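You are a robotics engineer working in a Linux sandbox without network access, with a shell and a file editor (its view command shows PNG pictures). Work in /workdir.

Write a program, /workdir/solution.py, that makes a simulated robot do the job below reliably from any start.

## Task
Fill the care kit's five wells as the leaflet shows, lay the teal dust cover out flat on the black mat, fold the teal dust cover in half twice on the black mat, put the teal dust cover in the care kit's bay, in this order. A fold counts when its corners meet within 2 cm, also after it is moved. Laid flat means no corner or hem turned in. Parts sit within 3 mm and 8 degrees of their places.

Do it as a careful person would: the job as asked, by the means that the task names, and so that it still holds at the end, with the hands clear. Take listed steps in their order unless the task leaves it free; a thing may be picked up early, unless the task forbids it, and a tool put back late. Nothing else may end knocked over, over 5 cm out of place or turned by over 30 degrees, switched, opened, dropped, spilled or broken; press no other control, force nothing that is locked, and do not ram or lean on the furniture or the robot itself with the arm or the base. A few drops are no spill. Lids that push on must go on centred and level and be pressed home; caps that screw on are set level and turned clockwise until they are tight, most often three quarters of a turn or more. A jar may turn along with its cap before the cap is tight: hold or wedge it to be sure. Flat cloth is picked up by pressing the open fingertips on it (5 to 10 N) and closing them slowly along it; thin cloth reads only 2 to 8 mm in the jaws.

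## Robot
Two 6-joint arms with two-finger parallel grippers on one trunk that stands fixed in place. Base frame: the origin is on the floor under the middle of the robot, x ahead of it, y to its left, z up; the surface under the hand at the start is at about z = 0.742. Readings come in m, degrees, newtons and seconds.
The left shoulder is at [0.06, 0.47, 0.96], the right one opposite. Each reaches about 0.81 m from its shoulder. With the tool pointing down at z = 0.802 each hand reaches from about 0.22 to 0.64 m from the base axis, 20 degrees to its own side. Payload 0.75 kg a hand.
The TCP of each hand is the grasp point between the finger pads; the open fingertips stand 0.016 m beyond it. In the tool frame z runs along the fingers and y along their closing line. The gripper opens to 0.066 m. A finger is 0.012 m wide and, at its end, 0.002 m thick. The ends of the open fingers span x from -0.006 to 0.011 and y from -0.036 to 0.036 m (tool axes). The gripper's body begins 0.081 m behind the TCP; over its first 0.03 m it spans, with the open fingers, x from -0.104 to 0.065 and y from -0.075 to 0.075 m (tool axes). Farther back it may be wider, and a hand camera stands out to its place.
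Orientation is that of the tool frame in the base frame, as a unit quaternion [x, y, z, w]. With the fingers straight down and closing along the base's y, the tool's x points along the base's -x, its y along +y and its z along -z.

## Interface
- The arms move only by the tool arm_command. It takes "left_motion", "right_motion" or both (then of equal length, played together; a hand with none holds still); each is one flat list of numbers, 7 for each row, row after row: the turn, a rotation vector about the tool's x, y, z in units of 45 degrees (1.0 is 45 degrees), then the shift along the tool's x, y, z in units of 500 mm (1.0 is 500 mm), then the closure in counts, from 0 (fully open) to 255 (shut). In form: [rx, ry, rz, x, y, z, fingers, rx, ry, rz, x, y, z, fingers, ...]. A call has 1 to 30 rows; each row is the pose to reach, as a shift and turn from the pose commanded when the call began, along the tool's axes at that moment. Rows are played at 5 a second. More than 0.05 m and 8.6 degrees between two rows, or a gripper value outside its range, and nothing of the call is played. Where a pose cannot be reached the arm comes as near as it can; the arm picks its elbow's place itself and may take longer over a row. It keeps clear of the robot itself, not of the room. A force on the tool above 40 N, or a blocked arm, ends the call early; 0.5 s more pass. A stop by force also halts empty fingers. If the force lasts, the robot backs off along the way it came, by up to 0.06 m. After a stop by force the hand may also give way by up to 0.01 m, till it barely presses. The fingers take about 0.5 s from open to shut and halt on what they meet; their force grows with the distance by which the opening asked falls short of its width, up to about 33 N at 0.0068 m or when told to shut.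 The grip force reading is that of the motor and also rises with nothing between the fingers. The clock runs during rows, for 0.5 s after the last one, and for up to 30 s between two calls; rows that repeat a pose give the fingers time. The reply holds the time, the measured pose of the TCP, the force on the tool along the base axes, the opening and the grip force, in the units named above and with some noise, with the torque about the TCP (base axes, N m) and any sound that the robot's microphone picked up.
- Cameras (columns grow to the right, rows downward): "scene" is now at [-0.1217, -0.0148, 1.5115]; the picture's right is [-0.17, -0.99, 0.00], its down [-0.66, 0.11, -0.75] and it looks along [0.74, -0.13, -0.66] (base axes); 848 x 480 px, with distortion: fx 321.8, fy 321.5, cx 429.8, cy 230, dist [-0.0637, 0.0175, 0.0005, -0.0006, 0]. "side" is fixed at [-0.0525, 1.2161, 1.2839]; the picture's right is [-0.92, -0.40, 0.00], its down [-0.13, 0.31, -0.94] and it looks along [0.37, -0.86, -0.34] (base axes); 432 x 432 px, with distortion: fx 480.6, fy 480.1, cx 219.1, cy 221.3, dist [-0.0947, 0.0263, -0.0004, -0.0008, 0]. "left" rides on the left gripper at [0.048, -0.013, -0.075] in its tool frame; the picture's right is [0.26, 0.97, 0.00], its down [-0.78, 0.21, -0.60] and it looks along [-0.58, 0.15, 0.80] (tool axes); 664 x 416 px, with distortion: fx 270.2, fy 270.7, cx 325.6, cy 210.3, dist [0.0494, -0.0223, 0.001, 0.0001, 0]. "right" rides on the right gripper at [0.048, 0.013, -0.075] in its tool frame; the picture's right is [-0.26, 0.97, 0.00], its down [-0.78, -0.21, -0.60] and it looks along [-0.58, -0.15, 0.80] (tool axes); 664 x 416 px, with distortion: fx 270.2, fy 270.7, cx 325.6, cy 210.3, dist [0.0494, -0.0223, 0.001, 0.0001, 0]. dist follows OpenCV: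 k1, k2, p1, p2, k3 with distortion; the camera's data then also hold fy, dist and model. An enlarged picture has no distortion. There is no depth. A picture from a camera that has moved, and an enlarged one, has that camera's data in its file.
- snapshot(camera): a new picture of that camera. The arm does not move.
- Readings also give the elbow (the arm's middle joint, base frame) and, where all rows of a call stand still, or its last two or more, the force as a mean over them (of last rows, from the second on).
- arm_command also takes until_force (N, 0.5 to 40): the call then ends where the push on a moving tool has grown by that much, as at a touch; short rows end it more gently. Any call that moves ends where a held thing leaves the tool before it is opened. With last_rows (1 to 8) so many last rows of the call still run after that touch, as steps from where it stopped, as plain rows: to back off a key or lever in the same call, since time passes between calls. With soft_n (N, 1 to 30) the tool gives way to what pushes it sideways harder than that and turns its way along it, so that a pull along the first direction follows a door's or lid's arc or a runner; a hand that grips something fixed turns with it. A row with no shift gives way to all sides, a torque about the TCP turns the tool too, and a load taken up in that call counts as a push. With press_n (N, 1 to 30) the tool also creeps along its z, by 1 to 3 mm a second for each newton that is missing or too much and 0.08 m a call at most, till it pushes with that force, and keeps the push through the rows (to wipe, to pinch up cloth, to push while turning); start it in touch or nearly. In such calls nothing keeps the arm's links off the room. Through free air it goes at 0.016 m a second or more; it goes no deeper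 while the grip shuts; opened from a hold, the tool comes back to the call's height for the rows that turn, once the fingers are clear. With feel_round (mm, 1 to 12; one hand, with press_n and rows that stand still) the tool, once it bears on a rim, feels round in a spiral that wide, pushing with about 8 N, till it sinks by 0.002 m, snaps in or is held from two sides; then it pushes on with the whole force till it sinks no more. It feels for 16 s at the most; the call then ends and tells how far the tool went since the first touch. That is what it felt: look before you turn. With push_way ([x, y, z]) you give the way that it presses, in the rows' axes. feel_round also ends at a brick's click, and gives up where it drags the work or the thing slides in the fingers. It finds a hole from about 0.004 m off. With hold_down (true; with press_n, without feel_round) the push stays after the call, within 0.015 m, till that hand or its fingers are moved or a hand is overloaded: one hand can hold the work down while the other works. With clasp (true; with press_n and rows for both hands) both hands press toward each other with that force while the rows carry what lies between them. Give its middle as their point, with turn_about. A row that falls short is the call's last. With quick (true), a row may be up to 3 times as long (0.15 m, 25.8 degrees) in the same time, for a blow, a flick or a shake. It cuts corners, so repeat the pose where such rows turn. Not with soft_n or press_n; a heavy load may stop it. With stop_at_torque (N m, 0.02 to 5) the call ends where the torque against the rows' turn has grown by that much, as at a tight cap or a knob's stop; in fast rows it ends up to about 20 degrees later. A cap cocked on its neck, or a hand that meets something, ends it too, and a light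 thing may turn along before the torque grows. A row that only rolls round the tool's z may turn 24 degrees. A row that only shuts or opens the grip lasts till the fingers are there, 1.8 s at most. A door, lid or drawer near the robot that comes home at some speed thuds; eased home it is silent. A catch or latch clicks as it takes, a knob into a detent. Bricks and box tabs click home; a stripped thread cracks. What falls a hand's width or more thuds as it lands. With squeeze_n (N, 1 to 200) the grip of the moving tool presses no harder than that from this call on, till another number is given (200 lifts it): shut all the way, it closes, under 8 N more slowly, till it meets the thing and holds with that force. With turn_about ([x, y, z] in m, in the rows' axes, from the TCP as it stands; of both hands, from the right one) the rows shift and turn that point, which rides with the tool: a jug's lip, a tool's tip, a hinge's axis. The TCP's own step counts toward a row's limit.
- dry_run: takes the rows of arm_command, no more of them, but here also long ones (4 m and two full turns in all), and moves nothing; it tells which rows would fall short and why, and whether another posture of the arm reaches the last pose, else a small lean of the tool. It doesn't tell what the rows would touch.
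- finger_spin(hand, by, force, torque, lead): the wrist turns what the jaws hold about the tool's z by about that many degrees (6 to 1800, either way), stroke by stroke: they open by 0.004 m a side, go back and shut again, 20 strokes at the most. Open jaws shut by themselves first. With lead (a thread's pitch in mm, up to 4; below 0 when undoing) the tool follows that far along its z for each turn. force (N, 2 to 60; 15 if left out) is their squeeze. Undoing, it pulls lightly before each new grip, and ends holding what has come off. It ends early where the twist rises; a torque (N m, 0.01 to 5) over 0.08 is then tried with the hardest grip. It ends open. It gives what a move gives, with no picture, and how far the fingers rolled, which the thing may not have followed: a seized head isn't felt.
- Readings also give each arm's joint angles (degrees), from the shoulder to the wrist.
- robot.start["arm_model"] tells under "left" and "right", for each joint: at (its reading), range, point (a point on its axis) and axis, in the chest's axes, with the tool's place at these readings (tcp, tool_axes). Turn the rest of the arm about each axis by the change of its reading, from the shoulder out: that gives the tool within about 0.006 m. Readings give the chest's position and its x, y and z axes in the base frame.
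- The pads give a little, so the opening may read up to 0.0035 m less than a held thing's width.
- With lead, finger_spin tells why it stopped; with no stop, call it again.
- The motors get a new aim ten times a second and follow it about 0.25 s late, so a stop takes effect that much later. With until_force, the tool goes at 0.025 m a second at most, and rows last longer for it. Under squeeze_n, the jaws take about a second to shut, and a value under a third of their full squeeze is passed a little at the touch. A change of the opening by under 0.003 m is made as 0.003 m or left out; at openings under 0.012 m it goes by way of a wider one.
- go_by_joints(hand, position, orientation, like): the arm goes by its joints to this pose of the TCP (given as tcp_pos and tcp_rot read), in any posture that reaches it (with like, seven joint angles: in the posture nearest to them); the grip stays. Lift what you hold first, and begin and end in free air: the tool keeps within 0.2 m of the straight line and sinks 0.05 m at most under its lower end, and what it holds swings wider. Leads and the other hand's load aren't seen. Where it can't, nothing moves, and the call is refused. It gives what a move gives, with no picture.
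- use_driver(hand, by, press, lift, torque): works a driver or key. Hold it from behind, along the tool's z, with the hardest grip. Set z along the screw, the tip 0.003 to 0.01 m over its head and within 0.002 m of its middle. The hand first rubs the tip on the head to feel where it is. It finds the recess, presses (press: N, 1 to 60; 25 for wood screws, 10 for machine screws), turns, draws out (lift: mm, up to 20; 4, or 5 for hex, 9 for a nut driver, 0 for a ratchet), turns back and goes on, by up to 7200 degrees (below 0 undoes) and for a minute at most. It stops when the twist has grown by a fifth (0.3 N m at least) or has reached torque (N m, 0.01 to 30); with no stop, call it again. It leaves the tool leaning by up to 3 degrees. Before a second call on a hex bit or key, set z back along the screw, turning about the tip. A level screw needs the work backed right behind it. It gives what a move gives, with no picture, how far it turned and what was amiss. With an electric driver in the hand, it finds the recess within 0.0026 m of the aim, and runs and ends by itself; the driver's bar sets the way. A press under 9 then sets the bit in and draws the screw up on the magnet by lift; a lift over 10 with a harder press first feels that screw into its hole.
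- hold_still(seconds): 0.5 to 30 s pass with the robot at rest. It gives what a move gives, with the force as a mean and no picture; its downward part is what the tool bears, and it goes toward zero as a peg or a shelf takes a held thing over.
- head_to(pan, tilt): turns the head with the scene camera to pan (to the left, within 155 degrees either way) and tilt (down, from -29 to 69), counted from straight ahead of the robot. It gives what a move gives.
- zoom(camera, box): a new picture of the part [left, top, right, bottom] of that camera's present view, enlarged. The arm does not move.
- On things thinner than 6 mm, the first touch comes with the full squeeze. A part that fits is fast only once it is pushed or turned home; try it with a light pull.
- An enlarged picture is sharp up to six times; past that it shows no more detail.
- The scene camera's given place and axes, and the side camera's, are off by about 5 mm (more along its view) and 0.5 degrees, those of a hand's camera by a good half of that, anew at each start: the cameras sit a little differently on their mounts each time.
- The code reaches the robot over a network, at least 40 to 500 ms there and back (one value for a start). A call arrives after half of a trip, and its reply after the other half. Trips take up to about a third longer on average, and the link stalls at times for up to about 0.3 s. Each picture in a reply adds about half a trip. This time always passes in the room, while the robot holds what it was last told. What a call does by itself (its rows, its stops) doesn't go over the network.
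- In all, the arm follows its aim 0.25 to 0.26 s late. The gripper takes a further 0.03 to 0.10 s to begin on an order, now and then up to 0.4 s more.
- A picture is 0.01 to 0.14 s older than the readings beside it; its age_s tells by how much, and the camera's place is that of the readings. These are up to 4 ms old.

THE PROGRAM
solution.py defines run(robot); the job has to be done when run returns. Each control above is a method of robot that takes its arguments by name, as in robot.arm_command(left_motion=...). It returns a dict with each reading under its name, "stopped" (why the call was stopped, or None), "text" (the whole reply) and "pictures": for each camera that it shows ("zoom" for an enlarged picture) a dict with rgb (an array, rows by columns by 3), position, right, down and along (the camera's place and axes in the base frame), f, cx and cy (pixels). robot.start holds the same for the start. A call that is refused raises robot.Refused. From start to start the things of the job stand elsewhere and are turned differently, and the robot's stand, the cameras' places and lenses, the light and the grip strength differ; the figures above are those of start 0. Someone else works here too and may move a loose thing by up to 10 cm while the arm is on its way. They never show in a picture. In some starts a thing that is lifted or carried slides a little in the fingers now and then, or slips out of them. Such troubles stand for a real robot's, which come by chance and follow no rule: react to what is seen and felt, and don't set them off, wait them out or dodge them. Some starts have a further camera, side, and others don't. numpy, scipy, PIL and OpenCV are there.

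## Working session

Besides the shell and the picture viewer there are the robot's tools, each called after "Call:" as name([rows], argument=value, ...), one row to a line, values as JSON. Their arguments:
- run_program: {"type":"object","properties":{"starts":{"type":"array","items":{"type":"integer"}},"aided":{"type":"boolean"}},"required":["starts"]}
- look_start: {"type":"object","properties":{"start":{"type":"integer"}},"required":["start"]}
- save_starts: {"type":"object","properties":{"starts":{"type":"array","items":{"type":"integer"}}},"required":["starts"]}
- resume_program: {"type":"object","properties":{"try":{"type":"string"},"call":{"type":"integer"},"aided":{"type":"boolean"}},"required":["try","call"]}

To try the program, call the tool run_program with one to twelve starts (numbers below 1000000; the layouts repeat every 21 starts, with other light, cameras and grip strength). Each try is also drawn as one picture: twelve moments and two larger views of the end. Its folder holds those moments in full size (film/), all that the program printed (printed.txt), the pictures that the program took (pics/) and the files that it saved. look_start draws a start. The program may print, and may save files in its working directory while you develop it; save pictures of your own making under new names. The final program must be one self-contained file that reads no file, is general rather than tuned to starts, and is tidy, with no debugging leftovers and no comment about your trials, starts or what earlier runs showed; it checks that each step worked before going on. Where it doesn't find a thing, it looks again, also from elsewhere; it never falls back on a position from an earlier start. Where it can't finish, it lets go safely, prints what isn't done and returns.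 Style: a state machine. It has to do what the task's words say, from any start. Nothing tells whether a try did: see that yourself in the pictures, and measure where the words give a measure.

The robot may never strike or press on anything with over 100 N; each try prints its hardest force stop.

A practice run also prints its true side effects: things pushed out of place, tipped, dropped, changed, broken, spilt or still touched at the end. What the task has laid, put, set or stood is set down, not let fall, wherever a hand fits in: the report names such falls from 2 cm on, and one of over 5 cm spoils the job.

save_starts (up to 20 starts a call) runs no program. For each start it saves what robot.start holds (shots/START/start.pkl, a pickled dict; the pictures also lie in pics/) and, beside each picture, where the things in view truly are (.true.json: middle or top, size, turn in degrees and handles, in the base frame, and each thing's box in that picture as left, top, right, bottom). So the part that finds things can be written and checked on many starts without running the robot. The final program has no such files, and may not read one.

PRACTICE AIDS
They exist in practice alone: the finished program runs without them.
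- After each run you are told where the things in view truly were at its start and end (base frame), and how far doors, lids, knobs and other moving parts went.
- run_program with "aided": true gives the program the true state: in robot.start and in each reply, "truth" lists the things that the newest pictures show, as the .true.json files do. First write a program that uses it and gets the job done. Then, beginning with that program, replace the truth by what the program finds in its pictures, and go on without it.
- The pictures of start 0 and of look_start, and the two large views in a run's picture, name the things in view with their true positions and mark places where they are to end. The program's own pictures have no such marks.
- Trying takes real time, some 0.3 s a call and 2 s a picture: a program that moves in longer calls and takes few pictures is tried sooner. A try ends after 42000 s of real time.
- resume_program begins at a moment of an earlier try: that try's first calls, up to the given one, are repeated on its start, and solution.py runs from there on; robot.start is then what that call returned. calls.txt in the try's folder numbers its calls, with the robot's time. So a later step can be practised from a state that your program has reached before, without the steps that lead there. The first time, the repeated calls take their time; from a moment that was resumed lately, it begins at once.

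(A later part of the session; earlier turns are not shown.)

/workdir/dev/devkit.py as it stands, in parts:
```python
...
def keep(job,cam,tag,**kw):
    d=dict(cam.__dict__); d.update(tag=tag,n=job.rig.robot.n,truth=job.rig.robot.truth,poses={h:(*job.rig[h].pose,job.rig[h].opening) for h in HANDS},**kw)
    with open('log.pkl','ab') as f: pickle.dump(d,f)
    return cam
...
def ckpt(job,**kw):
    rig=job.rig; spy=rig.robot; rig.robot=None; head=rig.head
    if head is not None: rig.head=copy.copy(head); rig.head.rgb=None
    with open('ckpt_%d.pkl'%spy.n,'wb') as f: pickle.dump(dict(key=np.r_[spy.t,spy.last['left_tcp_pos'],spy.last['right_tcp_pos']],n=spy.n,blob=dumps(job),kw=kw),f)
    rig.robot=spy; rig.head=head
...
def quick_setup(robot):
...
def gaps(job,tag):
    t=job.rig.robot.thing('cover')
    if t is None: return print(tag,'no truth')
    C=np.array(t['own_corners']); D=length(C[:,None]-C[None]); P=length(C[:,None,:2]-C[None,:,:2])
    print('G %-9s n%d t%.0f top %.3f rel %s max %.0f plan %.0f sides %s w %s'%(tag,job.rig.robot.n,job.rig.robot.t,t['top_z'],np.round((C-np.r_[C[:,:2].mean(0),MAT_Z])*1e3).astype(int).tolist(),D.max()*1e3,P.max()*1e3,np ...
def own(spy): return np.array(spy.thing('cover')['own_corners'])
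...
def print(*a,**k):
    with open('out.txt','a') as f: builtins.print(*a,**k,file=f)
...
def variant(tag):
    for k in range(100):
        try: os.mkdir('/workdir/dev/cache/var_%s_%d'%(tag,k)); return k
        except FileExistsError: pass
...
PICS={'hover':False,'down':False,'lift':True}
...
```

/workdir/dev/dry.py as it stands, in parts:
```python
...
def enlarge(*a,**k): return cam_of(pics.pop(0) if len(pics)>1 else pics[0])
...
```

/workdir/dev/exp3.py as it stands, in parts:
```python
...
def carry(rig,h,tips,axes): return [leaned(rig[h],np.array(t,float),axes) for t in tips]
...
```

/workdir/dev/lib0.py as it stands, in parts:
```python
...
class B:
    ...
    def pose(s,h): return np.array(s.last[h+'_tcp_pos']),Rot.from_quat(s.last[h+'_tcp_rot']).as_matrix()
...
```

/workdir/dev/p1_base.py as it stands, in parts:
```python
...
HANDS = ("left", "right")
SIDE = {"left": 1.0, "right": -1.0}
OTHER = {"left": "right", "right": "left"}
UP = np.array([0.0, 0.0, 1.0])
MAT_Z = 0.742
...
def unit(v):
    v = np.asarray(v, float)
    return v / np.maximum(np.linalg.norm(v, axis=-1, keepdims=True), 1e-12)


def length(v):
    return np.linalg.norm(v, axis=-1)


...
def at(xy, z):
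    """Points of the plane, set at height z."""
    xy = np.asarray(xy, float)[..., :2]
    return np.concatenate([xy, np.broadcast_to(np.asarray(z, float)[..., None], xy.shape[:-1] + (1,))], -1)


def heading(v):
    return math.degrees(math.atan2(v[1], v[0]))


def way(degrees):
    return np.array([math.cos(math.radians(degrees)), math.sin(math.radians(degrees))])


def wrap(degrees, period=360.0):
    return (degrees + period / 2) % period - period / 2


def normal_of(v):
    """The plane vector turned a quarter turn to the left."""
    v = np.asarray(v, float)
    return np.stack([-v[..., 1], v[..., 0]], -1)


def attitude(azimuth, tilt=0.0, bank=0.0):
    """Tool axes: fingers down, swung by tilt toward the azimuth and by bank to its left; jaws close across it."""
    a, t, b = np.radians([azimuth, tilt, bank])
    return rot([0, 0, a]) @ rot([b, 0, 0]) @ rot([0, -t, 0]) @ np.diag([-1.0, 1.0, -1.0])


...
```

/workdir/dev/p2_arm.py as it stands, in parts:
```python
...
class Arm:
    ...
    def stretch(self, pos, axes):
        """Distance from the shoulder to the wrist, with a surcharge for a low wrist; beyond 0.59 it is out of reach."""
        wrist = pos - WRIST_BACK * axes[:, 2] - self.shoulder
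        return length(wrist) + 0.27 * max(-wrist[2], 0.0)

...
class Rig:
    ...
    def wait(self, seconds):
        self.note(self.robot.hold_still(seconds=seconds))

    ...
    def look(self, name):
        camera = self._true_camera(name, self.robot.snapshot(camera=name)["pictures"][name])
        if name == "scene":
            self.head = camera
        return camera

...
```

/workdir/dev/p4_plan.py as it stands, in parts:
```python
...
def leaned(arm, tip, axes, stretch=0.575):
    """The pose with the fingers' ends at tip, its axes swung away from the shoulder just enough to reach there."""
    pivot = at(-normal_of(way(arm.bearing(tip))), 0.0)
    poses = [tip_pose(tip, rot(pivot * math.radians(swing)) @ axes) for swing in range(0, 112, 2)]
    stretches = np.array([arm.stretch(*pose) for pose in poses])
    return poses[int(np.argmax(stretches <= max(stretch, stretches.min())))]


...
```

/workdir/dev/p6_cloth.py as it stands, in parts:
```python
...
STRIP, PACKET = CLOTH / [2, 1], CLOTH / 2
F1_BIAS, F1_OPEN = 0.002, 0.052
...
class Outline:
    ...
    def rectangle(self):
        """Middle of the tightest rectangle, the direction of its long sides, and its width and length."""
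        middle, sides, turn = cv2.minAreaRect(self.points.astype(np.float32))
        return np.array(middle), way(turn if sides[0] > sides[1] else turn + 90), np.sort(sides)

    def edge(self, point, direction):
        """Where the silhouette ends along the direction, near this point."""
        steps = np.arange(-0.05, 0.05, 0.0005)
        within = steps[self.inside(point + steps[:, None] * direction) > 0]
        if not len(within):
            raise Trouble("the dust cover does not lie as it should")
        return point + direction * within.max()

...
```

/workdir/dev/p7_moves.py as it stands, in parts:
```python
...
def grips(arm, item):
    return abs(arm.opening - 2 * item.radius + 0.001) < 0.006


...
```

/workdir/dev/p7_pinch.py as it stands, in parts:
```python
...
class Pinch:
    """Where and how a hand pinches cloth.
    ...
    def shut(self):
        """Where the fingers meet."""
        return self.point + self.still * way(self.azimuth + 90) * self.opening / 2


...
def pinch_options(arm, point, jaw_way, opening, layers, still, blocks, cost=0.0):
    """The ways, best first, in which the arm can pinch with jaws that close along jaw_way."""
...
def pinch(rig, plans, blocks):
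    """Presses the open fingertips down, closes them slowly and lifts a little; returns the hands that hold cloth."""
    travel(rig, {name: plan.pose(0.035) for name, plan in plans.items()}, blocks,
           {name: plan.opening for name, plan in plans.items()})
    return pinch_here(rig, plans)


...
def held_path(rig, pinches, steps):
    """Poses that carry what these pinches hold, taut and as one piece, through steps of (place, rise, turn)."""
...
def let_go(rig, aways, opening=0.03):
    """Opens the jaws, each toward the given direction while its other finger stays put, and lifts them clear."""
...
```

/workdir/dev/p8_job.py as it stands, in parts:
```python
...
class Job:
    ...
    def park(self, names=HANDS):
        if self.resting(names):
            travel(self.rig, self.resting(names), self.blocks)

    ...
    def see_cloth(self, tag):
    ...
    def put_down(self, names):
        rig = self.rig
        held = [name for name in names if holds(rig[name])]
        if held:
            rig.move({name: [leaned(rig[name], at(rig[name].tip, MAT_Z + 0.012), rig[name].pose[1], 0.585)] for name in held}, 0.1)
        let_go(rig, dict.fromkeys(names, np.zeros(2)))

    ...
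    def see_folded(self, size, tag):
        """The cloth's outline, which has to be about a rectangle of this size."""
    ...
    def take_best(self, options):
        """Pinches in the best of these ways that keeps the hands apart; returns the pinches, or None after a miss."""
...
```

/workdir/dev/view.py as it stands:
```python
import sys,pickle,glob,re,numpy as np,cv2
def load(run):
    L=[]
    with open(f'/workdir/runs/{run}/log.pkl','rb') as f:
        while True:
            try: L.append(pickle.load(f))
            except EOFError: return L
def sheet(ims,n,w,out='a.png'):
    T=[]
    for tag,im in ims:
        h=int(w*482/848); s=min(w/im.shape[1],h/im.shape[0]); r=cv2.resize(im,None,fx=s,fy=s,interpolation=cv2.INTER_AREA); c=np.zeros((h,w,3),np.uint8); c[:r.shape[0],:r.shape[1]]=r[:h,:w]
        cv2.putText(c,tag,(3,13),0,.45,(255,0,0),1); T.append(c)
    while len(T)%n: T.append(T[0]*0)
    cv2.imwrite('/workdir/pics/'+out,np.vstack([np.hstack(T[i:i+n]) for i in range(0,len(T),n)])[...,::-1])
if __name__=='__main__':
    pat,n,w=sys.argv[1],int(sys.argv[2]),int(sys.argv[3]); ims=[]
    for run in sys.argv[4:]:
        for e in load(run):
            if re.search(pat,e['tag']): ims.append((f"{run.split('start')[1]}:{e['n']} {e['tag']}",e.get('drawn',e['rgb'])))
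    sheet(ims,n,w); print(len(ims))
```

View /workdir/pics/a.png

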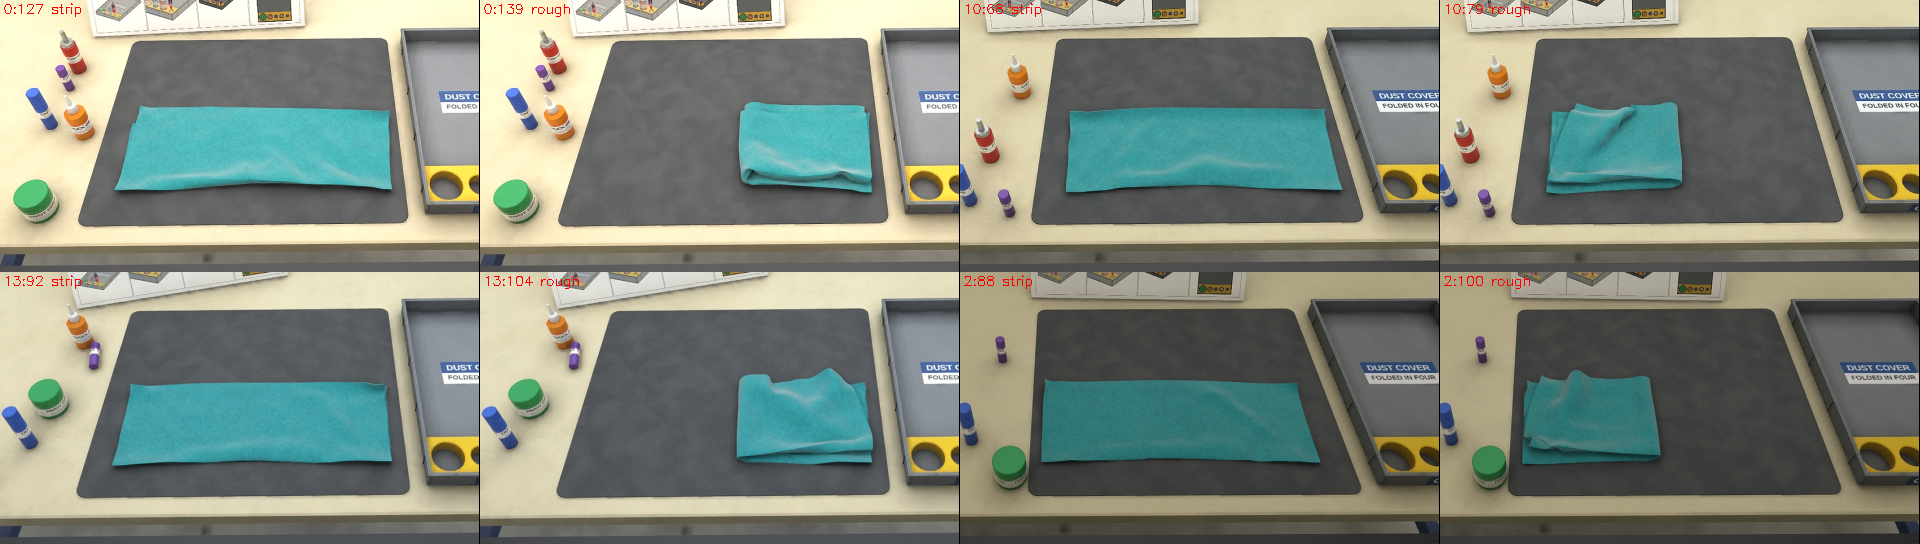

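```bash
cd /workdir/dev; sed -n 120,200p devkit.py; cat mk.sh; cat > exp26.py <<'E'
def run(robot):
    global JOB, PRESS
    spy,job,rig=quick_setup(robot); JOB=job; rig.look('scene'); PICS.clear()
    try:
        cloth=job.see_folded(STRIP,'strip'); middle,along,sides=cloth.rectangle()
        for dy,force,tilt,op in ((0.0,22,0,.052),(-.13,14,25,.052),(.12,26,25,.06)):
            PRESS=force; name='right'
            plan=Pinch(middle+[0.015,dy],0,tilt,op,(2,2))
            print('TEST',dy,force,tilt,rig[name].stretch(*plan.pose()))
            pinch(rig,{name:plan},job.blocks); gaps(job,'pinched')
            keep(job,rig.look(name),'hand'); keep(job,rig.enlarge(np.vstack([at(middle+[.1,.24],MAT_Z),at(middle-[.1,.24],MAT_Z),at(middle,.82)])),'head')
            job.put_down([name])
        job.park(); job.see_cloth('after')
    except Exception:
        import traceback; print(traceback.format_exc())
E
./mk.sh exp26.py
```

```text
    elif kind in('hover','down','shut','lift'):
        rig,P=a
        for h,p in P.items():
            if kind=='hover': print('  PINCH',h,'cost %.2f'%p.cost,p.point,'w %.3f az %.0f tilt %.0f'%(p.opening,p.azimuth,p.tilt),p.layers,p.still)
            else: status(rig,h,None,'  '+kind+' off %s'%((rig[h].pose[0]-p.pose(.035*(kind=='lift'),None if kind=='down' else 0)[0])*1e3).round(1))
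            if PICS.get(kind): keep(JOB,rig.look(h),kind+h[0])
    elif kind=='open':
        rig,P=a; print('  opened',corners_txt(rig.robot))
        for h in P: keep(JOB,rig.look(h),kind+h[0])
    elif kind=='see':
        job,cam,tag=a; keep(job,cam,tag); print('SEE',tag,job.rig.robot.n,corners_txt(job.rig.robot),'area',job.cloth and round(job.cloth.area,4))
        if tag in('strip','rough','packet'): gaps(job,tag); print('   rect',job.cloth.rectangle())
    elif kind=='stage': gaps(a[0],a[1])
    elif kind=='ridge':
        job=a[0]; c=job.mat.centre; keep(job,job.rig.enlarge(at(job.mat.outline(0.0),MAT_Z)),'ridge'); gaps(job,'ridge')
    elif kind=='hanging':
        job=a[0]; m=(job.rig['left'].tip+job.rig['right'].tip)/2; d=job.rig['left'].tip-m; d=d+unit(d)*.04; keep(job,job.rig.enlarge(np.array([m+d+[0,0,.02],m-d+[0,0,.02],m+d+[-.02,0,-.19],m-d+[-.02,0,-.19]])),'hanging'); gaps(job,'hanging')
    elif kind=='hung':
        job=a[0]; y=job.mat.centre[1]; keep(job,job.rig.enlarge(np.array([[.27,y-.28,1.09],[.27,y+.28,1.09],[.27,y,.74]])),'hung'); print('HUNG',corners_txt(job.rig.robot),[job.rig[h].opening for h in HANDS])
    elif kind=='folded':
        job,goals=a
        for h in goals: status(job.rig,h,None,'  folded goal %s'%goals[h]); keep(job,job.rig.look(h),'folded'+h[0])
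        print('  ',corners_txt(job.rig.robot))
    elif kind=='bay':
        job=a[0]; x,y=job.kit.bay; keep(job,job.rig.enlarge(at([[x-.25,y-.16],[x-.25,y+.16],[x+.2,y-.16],[x+.2,y+.16]],MAT_Z)),'bay'); print('BAY',corners_txt(job.rig.robot)); gaps(job,'bay')
ITEM_STATES=('next_item','search','plan_item','grasp','deliver','set_down','insert','recover_item')
def drive(job,state,limit,until=()):
    global JOB; JOB=job; spy=job.rig.robot; import traceback; fails=0
    while state and spy.t<limit and state not in until:
        print('== STATE',state,spy.n,'t %.0f'%spy.t); ckpt(job,state=state)
        try: state=getattr(job,state)()
        except Trouble as e:
            print('SLIP' if isinstance(e,Slip) else 'TROUBLE',e); fails+=1
            state=None if state.startswith('recover') or fails>9 else 'recover_item' if state in ITEM_STATES else 'recover'
        except Exception: print(traceback.format_exc()); break
    print('== END',state,spy.n,spy.t); ckpt(job,state=state)
#!/bin/sh
cd /workdir/dev; cat p[0-8]*.py devkit.py "$@" > ../solution.py; python3 -m py_compile ../solution.py && echo built
built
```

Call:
resume_program(try="039_start10", call=62, aided=true)

```text
start 10: the program ran to its end; ended at 234 s after 42 calls; force stops 0; side effects: none; picture: runs/042_start10/film.png
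truly, at the start (base frame, m): small grease tub middle [0.395, 0.421, 0.764], turned -59.0 degrees; oil dropper bottle middle [0.548, 0.208, 0.789], turned -84.0 degrees; spare tap tube middle [0.321, 0.266, 0.784], turned -54.0 degrees; push grease gun middle [0.402, 0.249, 0.789], turned 126.0 degrees; fuse vial middle [0.3, 0.203, 0.768], turned -14.0 degrees; teal dust cover middle [0.534, -0.094, 0.767], its own corners [[0.539, -0.053, 0.748], [0.649, -0.088, 0.743], [0.49, -0.056, 0.779], [0.368, -0.116, 0.743]], 20% lying open; black mat top [0.48, -0.08, 0.742], turned -90.0 degrees; care kit's bay top [0.515, -0.475, 0.744], turned -90.0 degrees; care kit case middle [0.482, -0.475, 0.757], turned -90.0 degrees
truly, at the end (base frame, m): small grease tub middle [0.395, 0.421, 0.764], turned -59.0 degrees; oil dropper bottle middle [0.541, 0.218, 0.789], turned -85.0 degrees; spare tap tube middle [0.321, 0.266, 0.784], turned -54.0 degrees; push grease gun middle [0.402, 0.249, 0.789], turned 126.0 degrees; fuse vial middle [0.3, 0.203, 0.768], turned -14.0 degrees; teal dust cover middle [0.419, -0.09, 0.747], its own corners [[0.488, 0.125, 0.743], [0.439, 0.108, 0.761], [0.504, -0.268, 0.748], [0.48, -0.313, 0.743]], 47% lying open; black mat top [0.48, -0.08, 0.742], turned -90.0 degrees; care kit's bay top [0.515, -0.475, 0.744], turned -90.0 degrees; care kit case middle [0.482, -0.475, 0.757], turned -90.0 degrees
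```

```bash
cd /workdir; d=$(ls -d runs/*|tail -1); grep -v "off \[" $d/out.txt | cut -c1-220; cd dev; python3 view.py '.*' 3 650 $(basename $d)
```

```text
resumed from (np.float64(0.00029999999999996696), '/workdir/runs/039_start10/ckpt_62.pkl')
SEE strip 69 open 0.49 top 0.762 [[0.488, 0.125, 0.743], [0.48, 0.126, 0.761], [0.482, -0.309, 0.761], [0.481, -0.313, 0.743]] sides [0.02  0.435 0.018 0.438] diag [0.434 0.439] area 0.0695
G strip     n69 t168 top 0.762 rel [[5, 218, 1], [-3, 219, 19], [-1, -216, 19], [-2, -220, 1]] max 439 plan 439 sides [ 20 435  18 438] w [49.6, 49.6]
   rect (array([ 0.4171, -0.0891]), array([-0.0082,  1.    ]), array([0.1693, 0.4444]))
TEST 0.0 22 0 0.5344622298288478
  PINCH right cost 0.00 [ 0.4321 -0.0891] w 0.052 az 0 tilt 0 (2, 2) 0
G pinched   n74 t183 top 0.792 rel [[-1, 219, 1], [2, 194, 19], [9, -195, 11], [-9, -219, 1]] max 438 plan 438 sides [ 31 389  32 438] w [49.6, 2.0]
TEST -0.13 14 25 0.383064424996958
  PINCH right cost 0.00 [ 0.4321 -0.2191] w 0.052 az 0 tilt 25 (2, 2) 0
   [stopped] 82 stopped in row 4 (right hand): the held thing left the tool; the commanded pose is now the measured one
G pinched   n85 t202 top 0.791 rel [[0, 214, 1], [4, 189, 19], [4, -180, 2], [-8, -224, 1]] max 438 plan 438 sides [ 31 369  46 438] w [49.6, 2.0]
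TEST 0.12 26 25 0.5799113210221419
  PINCH right cost 0.00 [0.4321 0.0309] w 0.060 az 0 tilt 25 (2, 2) 0
G pinched   n97 t222 top 0.802 rel [[11, 214, 1], [-37, 187, 7], [24, -177, 6], [3, -224, 1]] max 438 plan 438 sides [ 55 369  52 438] w [49.6, 2.4]
SEE after 104 open 0.47 top 0.779 [[0.488, 0.125, 0.743], [0.439, 0.108, 0.761], [0.504, -0.268, 0.748], [0.48, -0.313, 0.743]] sides [0.055 0.382 0.051 0.438] diag [0.393 0.423] area 0.0635
8
```

View /workdir/pics/a.png

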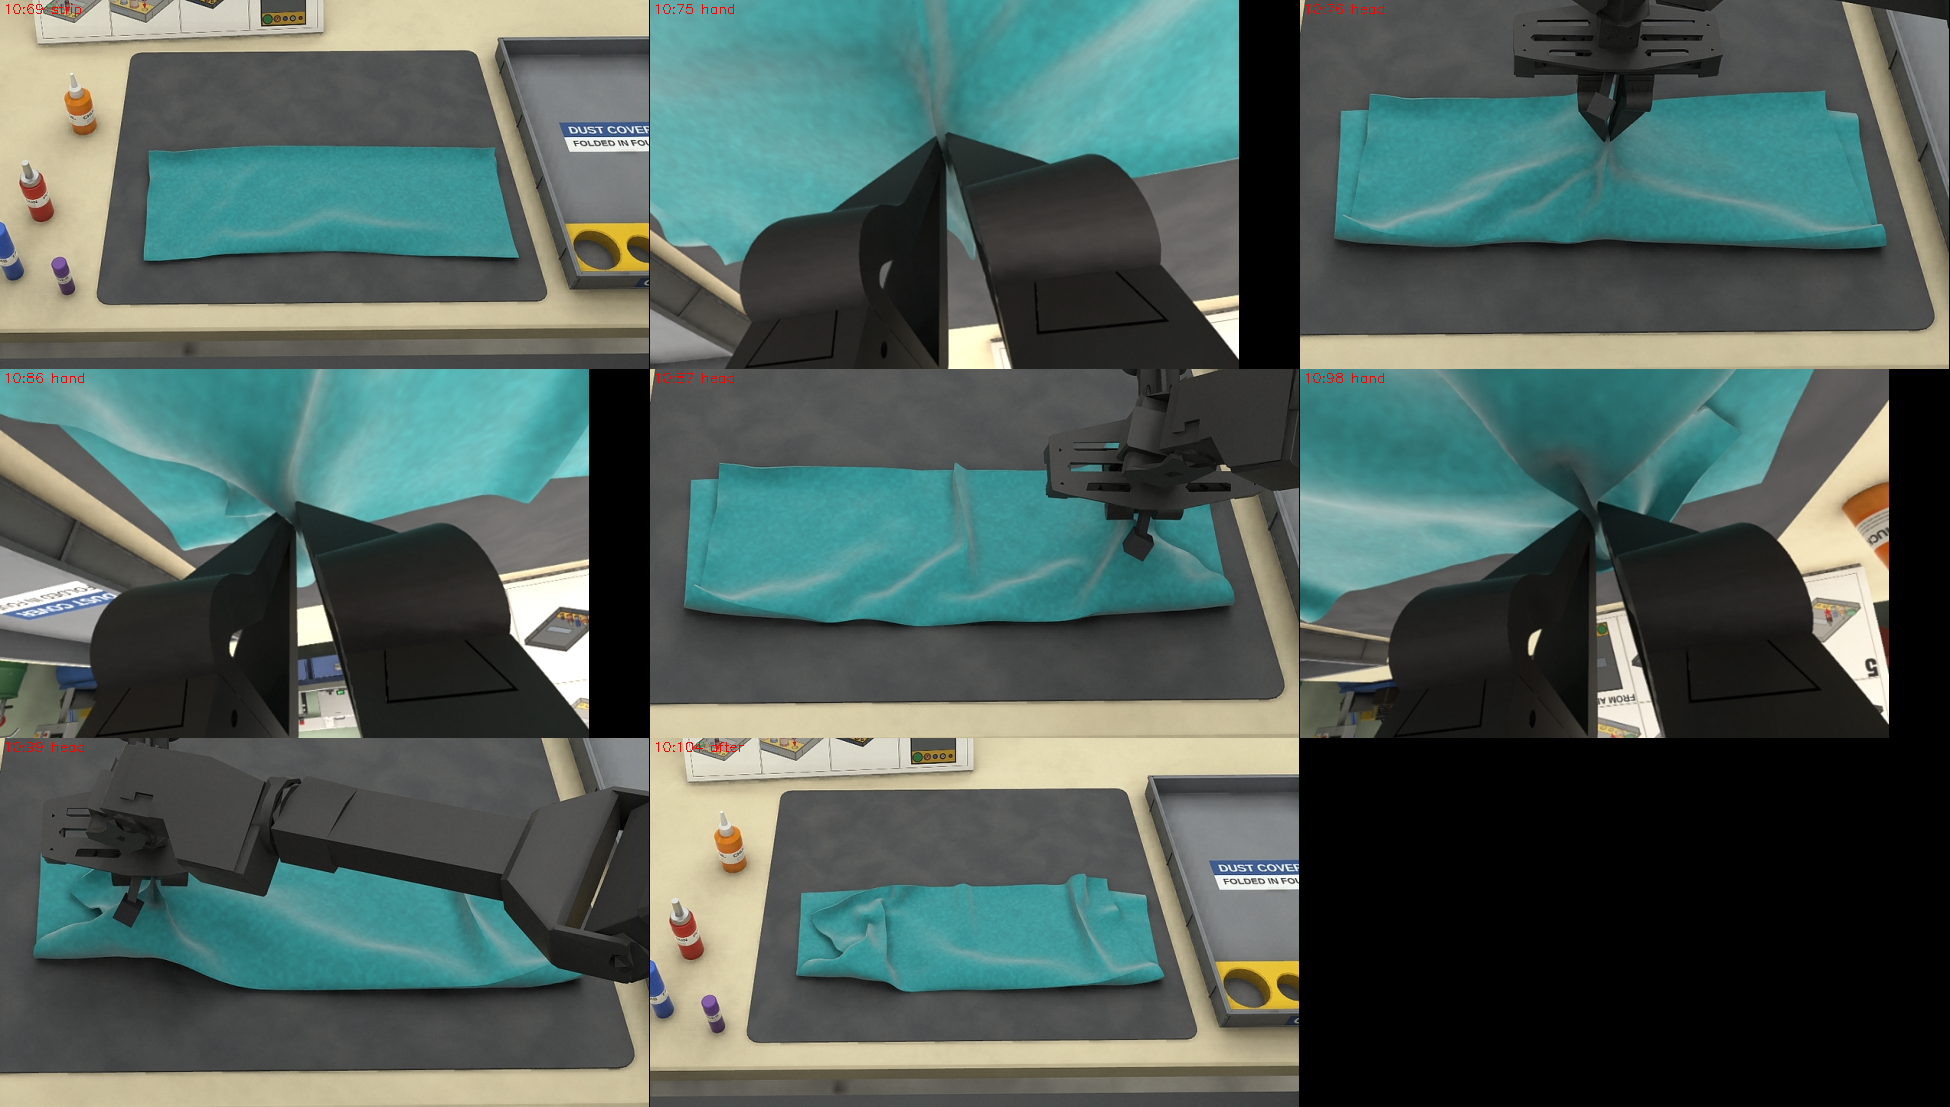

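```bash
cd /workdir/dev
grep -n "def attitude" -A14 p*.py; grep -n "def leaned" -A16 p*.py; cat dry.py | head -50
cat > exp27.py <<'E'
def peek(job,tag):
    C=own(job.rig.robot); m=C.mean(0); keep(job,job.rig.enlarge(np.vstack([C,m+[.05,.07,.02],m-[.05,.07,0]])),tag); gaps(job,tag)
def wide(job,tag):
    c=job.mat.centre; s=1 if c[1]<0 else -1; keep(job,job.rig.enlarge(np.vstack([at([c+[-.2,-.12*s],c+[-.2,.26*s],c+[.1,.26*s],c+[.1,-.12*s]],MAT_Z),at(c+[.0,.15*s],.93)])),tag); gaps(job,tag)
def f1(self):
    rig=self.rig; self.park(); cloth=self.see_cloth('inspect'); x,y=self.mat.centre
    turner='left' if y>0 else 'right'
    box, corners, options = cloth.box(), cloth.corners(), {}
    across, along = unit(box[1] - box[0]), unit(box[0] - box[3])
    for name, ends in zip(HANDS, (corners[:2], corners[:1:-1])):
        out = SIDE[name] * along
        hems = [cloth.edge(end - 0.06 * out, sign * across) for end, sign in zip(ends, (-1, 1))]
        middle = cloth.edge(np.mean(hems, 0) + 0.06 * out + F1_BIAS * across, out)
        options[name] = [p for p in pinch_options(self.rig[name], middle - 0.014 * out, heading(across), F1_OPEN, (1, 1), 0, self.blocks) if name!=turner or wrap(p.azimuth)*SIDE[name]>0]
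    pinches = self.take_best(options)
    if pinches is None: return False
    gaps(self,'ridge')
    goal = np.array([x - 0.135, np.clip(0.11 * np.sign(y), y - 0.015, y + 0.015)])
    direction,turn,drop,low=way(180),-heading(across),.123,.007; run=drop+.085
    start = np.mean([plan.shut() for plan in pinches.values()], 0)
    carry(rig, held_path(rig, pinches, [(start, 0.1, 0), (goal - run * direction, drop + 0.04, turn)]), 0.1)
    rig.wait(0.6); gaps(self,'hanging')
    steps = ((run, drop + 0.016), (run - 0.02, drop - 0.005), (run - 0.07, drop - 0.014), (0.078, 0.64 * drop), (0.026, low + 0.028), (0.007, low + 0.006), (0.0, low))
    carry(rig, held_path(rig, pinches, [(goal - back * direction, rise, turn) for back, rise in steps]), 0.08)
    gaps(self,'laid'); self.turner=turner; self.grips={h:rig[h].tip for h in HANDS}
    let_go(rig,{OTHER[turner]:direction},.05); self.park([OTHER[turner]]); gaps(self,'one held')
    ckpt(self,state='jib'); print('CKPT',rig.robot.n); return True
def jib(self,E=20,OVER=5,SCALE=1.0,LAND=1.03,K=.6,SPEED=.1,PICS=True):
    rig=self.rig; name=self.turner; arm=rig[name]; side=SIDE[name]
    a,b=self.grips[name][:2],self.grips[OTHER[name]][:2]; O=at((a+b)/2,MAT_Z+.008); L=length(a-b)/2; W=.139
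    ey=at(unit(b-a),0); ex=at(normal_of(ey[:2])*side,0); psi0=math.degrees(math.atan2(L,W)); alpha=math.atan2(W,L)
    def P(psi,e,roll,scale=1.0):
        h=way(psi); flat=h[0]*ex+h[1]*ey; d=flat*way(e)[0]+UP*way(e)[1]; up=UP*way(e)[0]-flat*way(e)[1]; lat=-h[1]*ex+h[0]*ey
        M=L*scale*(math.cos(alpha)*d+math.sin(alpha)*(up*way(roll)[0]+lat*way(roll)[1]))
        return leaned(arm,O+M,attitude(heading(M),K*math.degrees(math.atan2(M[2],length(M[:2])))),.585)
    p=psi0+OVER
    carry(rig,{name:[P(-psi0,0,-65,.99),P(-psi0,5,-30,SCALE),P(-psi0*.8,E,0,SCALE),P(-20,E+3,0,SCALE),P(15,E+3,0,SCALE),P(40,E+2,0,SCALE),P(p,E,0,SCALE)]},SPEED)
    rig.wait(.4); gaps(self,'above'); print('   tip',(arm.tip-O).round(3),'target',(own(rig.robot)-O).round(3).tolist())
    if PICS: wide(self,'above')
    carry(rig,{name:[P(p,E/2,0,(SCALE+LAND)/2),P(p-OVER/2,2,10,LAND)]},.07); gaps(self,'foot')
    if PICS: wide(self,'foot')
    carry(rig,{name:[P(psi0+OVER/3,0,35,LAND),P(psi0,0,60,(1+LAND)/2),P(psi0,0,80,1.0),P(psi0,0,87,1.0)]},.07); gaps(self,'down')
    let_go(rig,{name:-ex[:2]},.045); self.spine=-ey[:2]; self.park(); wide(self,'rough'); peek(self,'roughc')
    ckpt(self,state='stow'); print('CKPT',rig.robot.n)
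VARIANTS=[dict()]
def run(robot):
    global JOB
    spy,job,rig=quick_setup(robot); JOB=job; rig.look('scene'); PICS.clear()
    try:
        if job.kw['state']=='jib' or f1(job):
            v=VARIANTS[min(variant('jib'),len(VARIANTS)-1)]; print('VARIANT',v); jib(job,**v)
    except Exception:
        import traceback; print(traceback.format_exc())
E
./mk.sh exp27.py; python3 dry.py 039_start10 46 039_start10:inspect 2>&1 | tail -30
```

```text
p1_base.py:77:def attitude(azimuth, tilt=0.0, bank=0.0):
p1_base.py-78-    """Tool axes: fingers down, swung by tilt toward the azimuth and by bank to its left; jaws close across it."""
p1_base.py-79-    a, t, b = np.radians([azimuth, tilt, bank])
p1_base.py-80-    return rot([0, 0, a]) @ rot([b, 0, 0]) @ rot([0, -t, 0]) @ np.diag([-1.0, 1.0, -1.0])
p1_base.py-81-
p1_base.py-82-
p1_base.py-83-class Camera:
p1_base.py-84-    """One picture, with its lens and pose."""
p1_base.py-85-
p1_base.py-86-    def __init__(self, picture):
p1_base.py-87-        self.rgb = picture["rgb"]
p1_base.py-88-        self.pos = np.array(picture["position"], float)
p1_base.py-89-        u, _, v = np.linalg.svd(np.array([picture["right"], picture["down"], picture["along"]], float).T)
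p1_base.py-90-        self.axes = u @ v
p1_base.py-91-        self.focal = np.array([picture["f"], picture.get("fy", picture["f"])], float)
p4_plan.py:80:def leaned(arm, tip, axes, stretch=0.575):
p4_plan.py-81-    """The pose with the fingers' ends at tip, its axes swung away from the shoulder just enough to reach there."""
p4_plan.py-82-    pivot = at(-normal_of(way(arm.bearing(tip))), 0.0)
p4_plan.py-83-    poses = [tip_pose(tip, rot(pivot * math.radians(swing)) @ axes) for swing in range(0, 112, 2)]
p4_plan.py-84-    stretches = np.array([arm.stretch(*pose) for pose in poses])
p4_plan.py-85-    return poses[int(np.argmax(stretches <= max(stretch, stretches.min())))]
p4_plan.py-86-
p4_plan.py-87-
p4_plan.py-88-def lifted(arm, pose, z):
p4_plan.py-89-    """The pose, raised to at least this height of the fingers' ends."""
p4_plan.py-90-    tip = pose[0] + pose[1] @ TIP
p4_plan.py-91-    return leaned(arm, at(tip, z), pose[1], max(0.585, arm.stretch(*pose))) if tip[2] < z else pose
p4_plan.py-92-
p4_plan.py-93-
p4_plan.py-94-def route(rig, goals, blocks, floors, load=None):
p4_plan.py-95-    """Postures that take hands up, across at the lowest clear one of these heights, and down to their goal poses.
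p4_plan.py-96-
# dry.py RUN CALL [logrun tag]: plays solution.py's run() on a kinematic stand-in from a checkpoint; pictures come from a log
import sys,pickle,numpy as np,builtins,os,re
os.makedirs('/tmp/dry',exist_ok=True); os.chdir('/tmp/dry')
G={'__name__':'sol'}; exec(compile(open('/workdir/solution.py').read(),'solution.py','exec'),G); globals().update({k:v for k,v in G.items() if k not in('print',) and not k.startswith('__')})
src=open('/workdir/dev/mock.py').read(); exec(src[src.index('class Mock'):src.index('def top_camera')])
run_,call=sys.argv[1:3]; d=pickle.load(open(f'/workdir/runs/{run_}/ckpt_{call}.pkl','rb')); job=G['loads'](d['blob']); job.kw=d['kw']
m=Mock(int(run_.split('start')[1])%21); m.held=float(os.environ.get('HELD',.0035)); job.rig.robot=m; m.truth=None; m.last={h+'_torque':[0,0,0] for h in HANDS}
for h in HANDS: m.A[h]=job.rig[h]; m.q[h]=job.rig[h].q.copy(); m.aim[h]=job.rig[h].aim.copy()
sys.path.insert(0,'/workdir/dev'); import view
pics=[e for a in sys.argv[3:] for e in view.load(a.split(':')[0]) if re.search(a.split(':')[1],e['tag'])]
def cam_of(e):
    c=G['Camera'].__new__(G['Camera']); c.__dict__.update(e); return c
def enlarge(*a,**k): return cam_of(pics.pop(0) if len(pics)>1 else pics[0])
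job.rig.enlarge=enlarge; job.rig.look=lambda n:cam_of(pics[0])
G['quick_setup']=lambda r:(m,job,job.rig); G['print']=builtins.print; G['keep']=lambda j,c,*a,**k:c; G['corners_txt']=lambda s:''; G['ckpt']=lambda *a,**k:None; G['status']=lambda *a,**k:None; G['variant']=lambda t:int(os.environ.get('VAR',0))
G['gaps']=G['wide']=G['peek']=G['shot']=lambda *a,**k:None
G['run'](m)
g=min([hand_gap(job.rig[h].true_chain(r[h])[:2],.03,job.blocks[1:]) for r in m.trace[::2] for h in HANDS]+[1]); b=min([between_hands(*[job.rig[h].true_chain(r[h])[:2] for h in HANDS]) for r in m.trace[::2]]+[1])
print('sim t %.0f calls %d gap %.0f between %.0f minq5 %.2f'%(m.t,m.n,g*1e3,b*1e3,min(abs(r[h][4]) for r in m.trace for h in HANDS)))
print({h:np.degrees(m.q[h]).round() for h in HANDS},{h:m.A[h].pose for h in HANDS})
built
SEE inspect 0  area 0.0309
  PINCH left cost 2.44 [ 0.5085 -0.043 ] w 0.052 az -62 tilt 34 (1, 1) 0
  PINCH right cost 2.54 [ 0.5512 -0.1538] w 0.052 az -62 tilt 0 (1, 1) 0
CKPT 12
VARIANT {}
Traceback (most recent call last):
  File "solution.py", line 2359, in run
    v=VARIANTS[min(variant('jib'),len(VARIANTS)-1)]; print('VARIANT',v); jib(job,**v)
                                                                         ~~~^^^^^^^^^
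  File "solution.py", line 2346, in jib
    rig.wait(.4); gaps(self,'above'); print('   tip',(arm.tip-O).round(3),'target',(own(rig.robot)-O).round(3).tolist())
                                                                                    ~~~^^^^^^^^^^^
  File "solution.py", line 2222, in own
    def own(spy): return np.array(spy.thing('cover')['own_corners'])
                                  ^^^^^^^^^
AttributeError: 'Mock' object has no attribute 'thing'

sim t 39 calls 14 gap 25 between 21 minq5 0.45
{'left': array([-28., -15., 106.,  -1.,  89.,   1.]), 'right': array([  67.,   27.,  122., -105.,   36.,  139.])} {'left': (array([0.3024, 0.6101, 1.0602]), array([[-0.866 , -0.5   ,  0.0005],
       [-0.5   ,  0.866 ,  0.0003],
       [-0.0006, -0.    , -1.    ]])), 'right': (array([ 0.3389, -0.0914,  0.8227]), array([[-0.5736, -0.3705,  0.7305],
       [-0.2289,  0.9288,  0.2913],
       [-0.7865, -0.0001, -0.6176]]))}
```

```bash
cd /workdir/dev; sed -i "s/^G\['gaps'\]=G\['wide'\]/G['own']=lambda s:np.zeros((4,3))\nG['gaps']=G['wide']/" dry.py; sed -i "s/if re.search(a.split(':')\[1\],e\['tag'\])\]/if re.search(a.split(':')[1],'%s#%d'%(e['tag'],e['n']))]/" dry.py; grep -E "SEE" ../runs/039_start10/out.txt | cut -c1-40; python3 dry.py 039_start10 46 '039_start10:inspect#4[56]' 2>&1 | tail -12
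```

```text
SEE inspect 8 open 0.20 top 0.808 [[0.53
SEE tail 18 open 0.36 top 0.966 [[0.457,
SEE inspect 31 open 0.56 top 0.778 [[0.3
SEE inspect 46 open 0.98 top 0.762 [[0.3
SEE strip 68 open 0.49 top 0.762 [[0.488
SEE rough 79 open 0.26 top 0.770 [[0.488
SEE packet 99 open 0.25 top 0.772 [[0.50
  PINCH left cost 0.46 [0.4873 0.1538] w 0.052 az -91 tilt 0 (1, 1) 0
  PINCH right cost 2.21 [ 0.4815 -0.2455] w 0.052 az -91 tilt 0 (1, 1) 0
CKPT 11
VARIANT {}
   tip [0.057 0.101 0.164] target [[-0.346, 0.089, -0.75], [-0.346, 0.089, -0.75], [-0.346, 0.089, -0.75], [-0.346, 0.089, -0.75]]
CKPT 18
sim t 53 calls 18 gap 22 between 100 minq5 0.59
{'left': array([-28., -15., 106.,  -1.,  89.,   1.]), 'right': array([-31., -15., 106.,  -1.,  89.,  -1.])} {'left': (array([0.3025, 0.61  , 1.0602]), array([[-0.866 , -0.5   ,  0.0008],
       [-0.5   ,  0.866 , -0.0002],
       [-0.0006, -0.0005, -1.    ]])), 'right': (array([ 0.3023, -0.61  ,  1.0602]), array([[-0.866 ,  0.5   ,  0.    ],
       [ 0.5   ,  0.866 , -0.0011],
       [-0.0006, -0.0009, -1.    ]]))}
```

Call:
resume_program(try="039_start10", call=46, aided=true)

```text
start 10: the program ran to its end; ended at 166 s after 18 calls; force stops 0; side effects: kit cover is still touched; picture: runs/043_start10/film.png
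truly, at the start (base frame, m): small grease tub middle [0.395, 0.421, 0.764], turned -59.0 degrees; oil dropper bottle middle [0.548, 0.208, 0.789], turned -84.0 degrees; spare tap tube middle [0.321, 0.266, 0.784], turned -54.0 degrees; push grease gun middle [0.402, 0.249, 0.789], turned 126.0 degrees; fuse vial middle [0.3, 0.203, 0.768], turned -14.0 degrees; teal dust cover middle [0.534, -0.094, 0.767], its own corners [[0.539, -0.053, 0.748], [0.649, -0.088, 0.743], [0.49, -0.056, 0.779], [0.368, -0.116, 0.743]], 20% lying open; black mat top [0.48, -0.08, 0.742], turned -90.0 degrees; care kit's bay top [0.515, -0.475, 0.744], turned -90.0 degrees; care kit case middle [0.482, -0.475, 0.757], turned -90.0 degrees
truly, at the end (base frame, m): small grease tub middle [0.395, 0.421, 0.764], turned -59.0 degrees; oil dropper bottle middle [0.541, 0.218, 0.789], turned -85.0 degrees; spare tap tube middle [0.321, 0.266, 0.784], turned -54.0 degrees; push grease gun middle [0.402, 0.249, 0.789], turned 126.0 degrees; fuse vial middle [0.3, 0.203, 0.768], turned -14.0 degrees; teal dust cover middle [0.419, -0.008, 0.776], its own corners [[0.488, 0.125, 0.743], [0.483, 0.124, 0.761], [0.399, 0.072, 0.789], [0.423, 0.07, 0.79]], 26% lying open; black mat top [0.48, -0.08, 0.742], turned -90.0 degrees; care kit's bay top [0.515, -0.475, 0.744], turned -90.0 degrees; care kit leaflet middle [0.803, 0.103, 0.873], turned -87.0 degrees
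```

```bash
cd /workdir; d=$(ls -d runs/*|tail -1); grep -v "off \[" $d/out.txt | cut -c1-220; cd dev; python3 view.py 'above|foot|rough' 4 490 $(basename $d)
```

```text
resumed from (np.float64(0.004299999999999939), '/workdir/runs/039_start10/ckpt_46.pkl')
SEE inspect 48 open 0.98 top 0.762 [[0.331, 0.168, 0.745], [0.633, 0.16, 0.762], [0.631, -0.265, 0.754], [0.323, -0.269, 0.753]] sides [0.303 0.425 0.308 0.437] diag [0.527 0.529] area 0.1378
  PINCH left cost 0.46 [0.4873 0.1543] w 0.052 az -91 tilt 0 (1, 1) 0
  PINCH right cost 2.21 [ 0.4814 -0.2454] w 0.052 az -91 tilt 0 (1, 1) 0
   [stopped] 51 stopped in row 9 (left hand): the held thing left the tool; the commanded pose is now the measured one
G ridge     n54 t140 top 0.788 rel [[-130, 222, 2], [136, 215, 19], [130, -220, 10], [-137, -216, 11]] max 513 plan 513 sides [267 435 267 438] w [2.0, 2.4]
G hanging   n56 t144 top 0.919 rel [[-12, 216, 22], [25, 217, 31], [3, -215, 18], [-16, -218, 20]] max 437 plan 437 sides [ 39 433  20 434] w [2.0, 2.4]
G laid      n57 t148 top 0.764 rel [[4, 218, 1], [-3, 218, 19], [-2, -217, 20], [-1, -220, 1]] max 438 plan 438 sides [ 19 435  19 438] w [2.0, 2.4]
G one held  n62 t160 top 0.762 rel [[5, 218, 1], [0, 218, 19], [-3, -216, 20], [-2, -220, 1]] max 438 plan 438 sides [ 19 434  19 438] w [50.3, 2.4]
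CKPT 62
VARIANT {}
Traceback (most recent call last):
  File "solution.py", line 2359, in run
    v=VARIANTS[min(variant('jib'),len(VARIANTS)-1)]; print('VARIANT',v); jib(job,**v)
                                                                         ~~~^^^^^^^^^
  File "solution.py", line 2346, in jib
    rig.wait(.4); gaps(self,'above'); print('   tip',(arm.tip-O).round(3),'target',(own(rig.robot)-O).round(3).tolist())
    ~~~~~~~~^^^^
  File "solution.py", line 342, in wait
    self.note(self.robot.hold_still(seconds=seconds))
              ~~~~~~~~~~~~~~~~~~~~~^^^^^^^^^^^^^^^^^
  File "solution.py", line 2163, in g
    s.n+=1; r=f(**kw)
              ~^^^^^^
Refused: 0.4 is not a number from 0.5 to 30

Traceback (most recent call last):
  File "/workdir/dev/view.py", line 20, in <module>
    sheet(ims,n,w); print(len(ims))
    ~~~~~^^^^^^^^^
  File "/workdir/dev/view.py", line 14, in sheet
    cv2.imwrite('/workdir/pics/'+out,np.vstack([np.hstack(T[i:i+n]) for i in range(0,len(T),n)])[...,::-1])
                                     ~~~~~~~~~^^^^^^^^^^^^^^^^^^^^^^^^^^^^^^^^^^^^^^^^^^^^^^^^^^
    return _nx.concatenate(arrs, 0, dtype=dtype, casting=casting)
           ~~~~~~~~~~~~~~~^^^^^^^^^^^^^^^^^^^^^^^^^^^^^^^^^^^^^^^
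ValueError: need at least one array to concatenate
```

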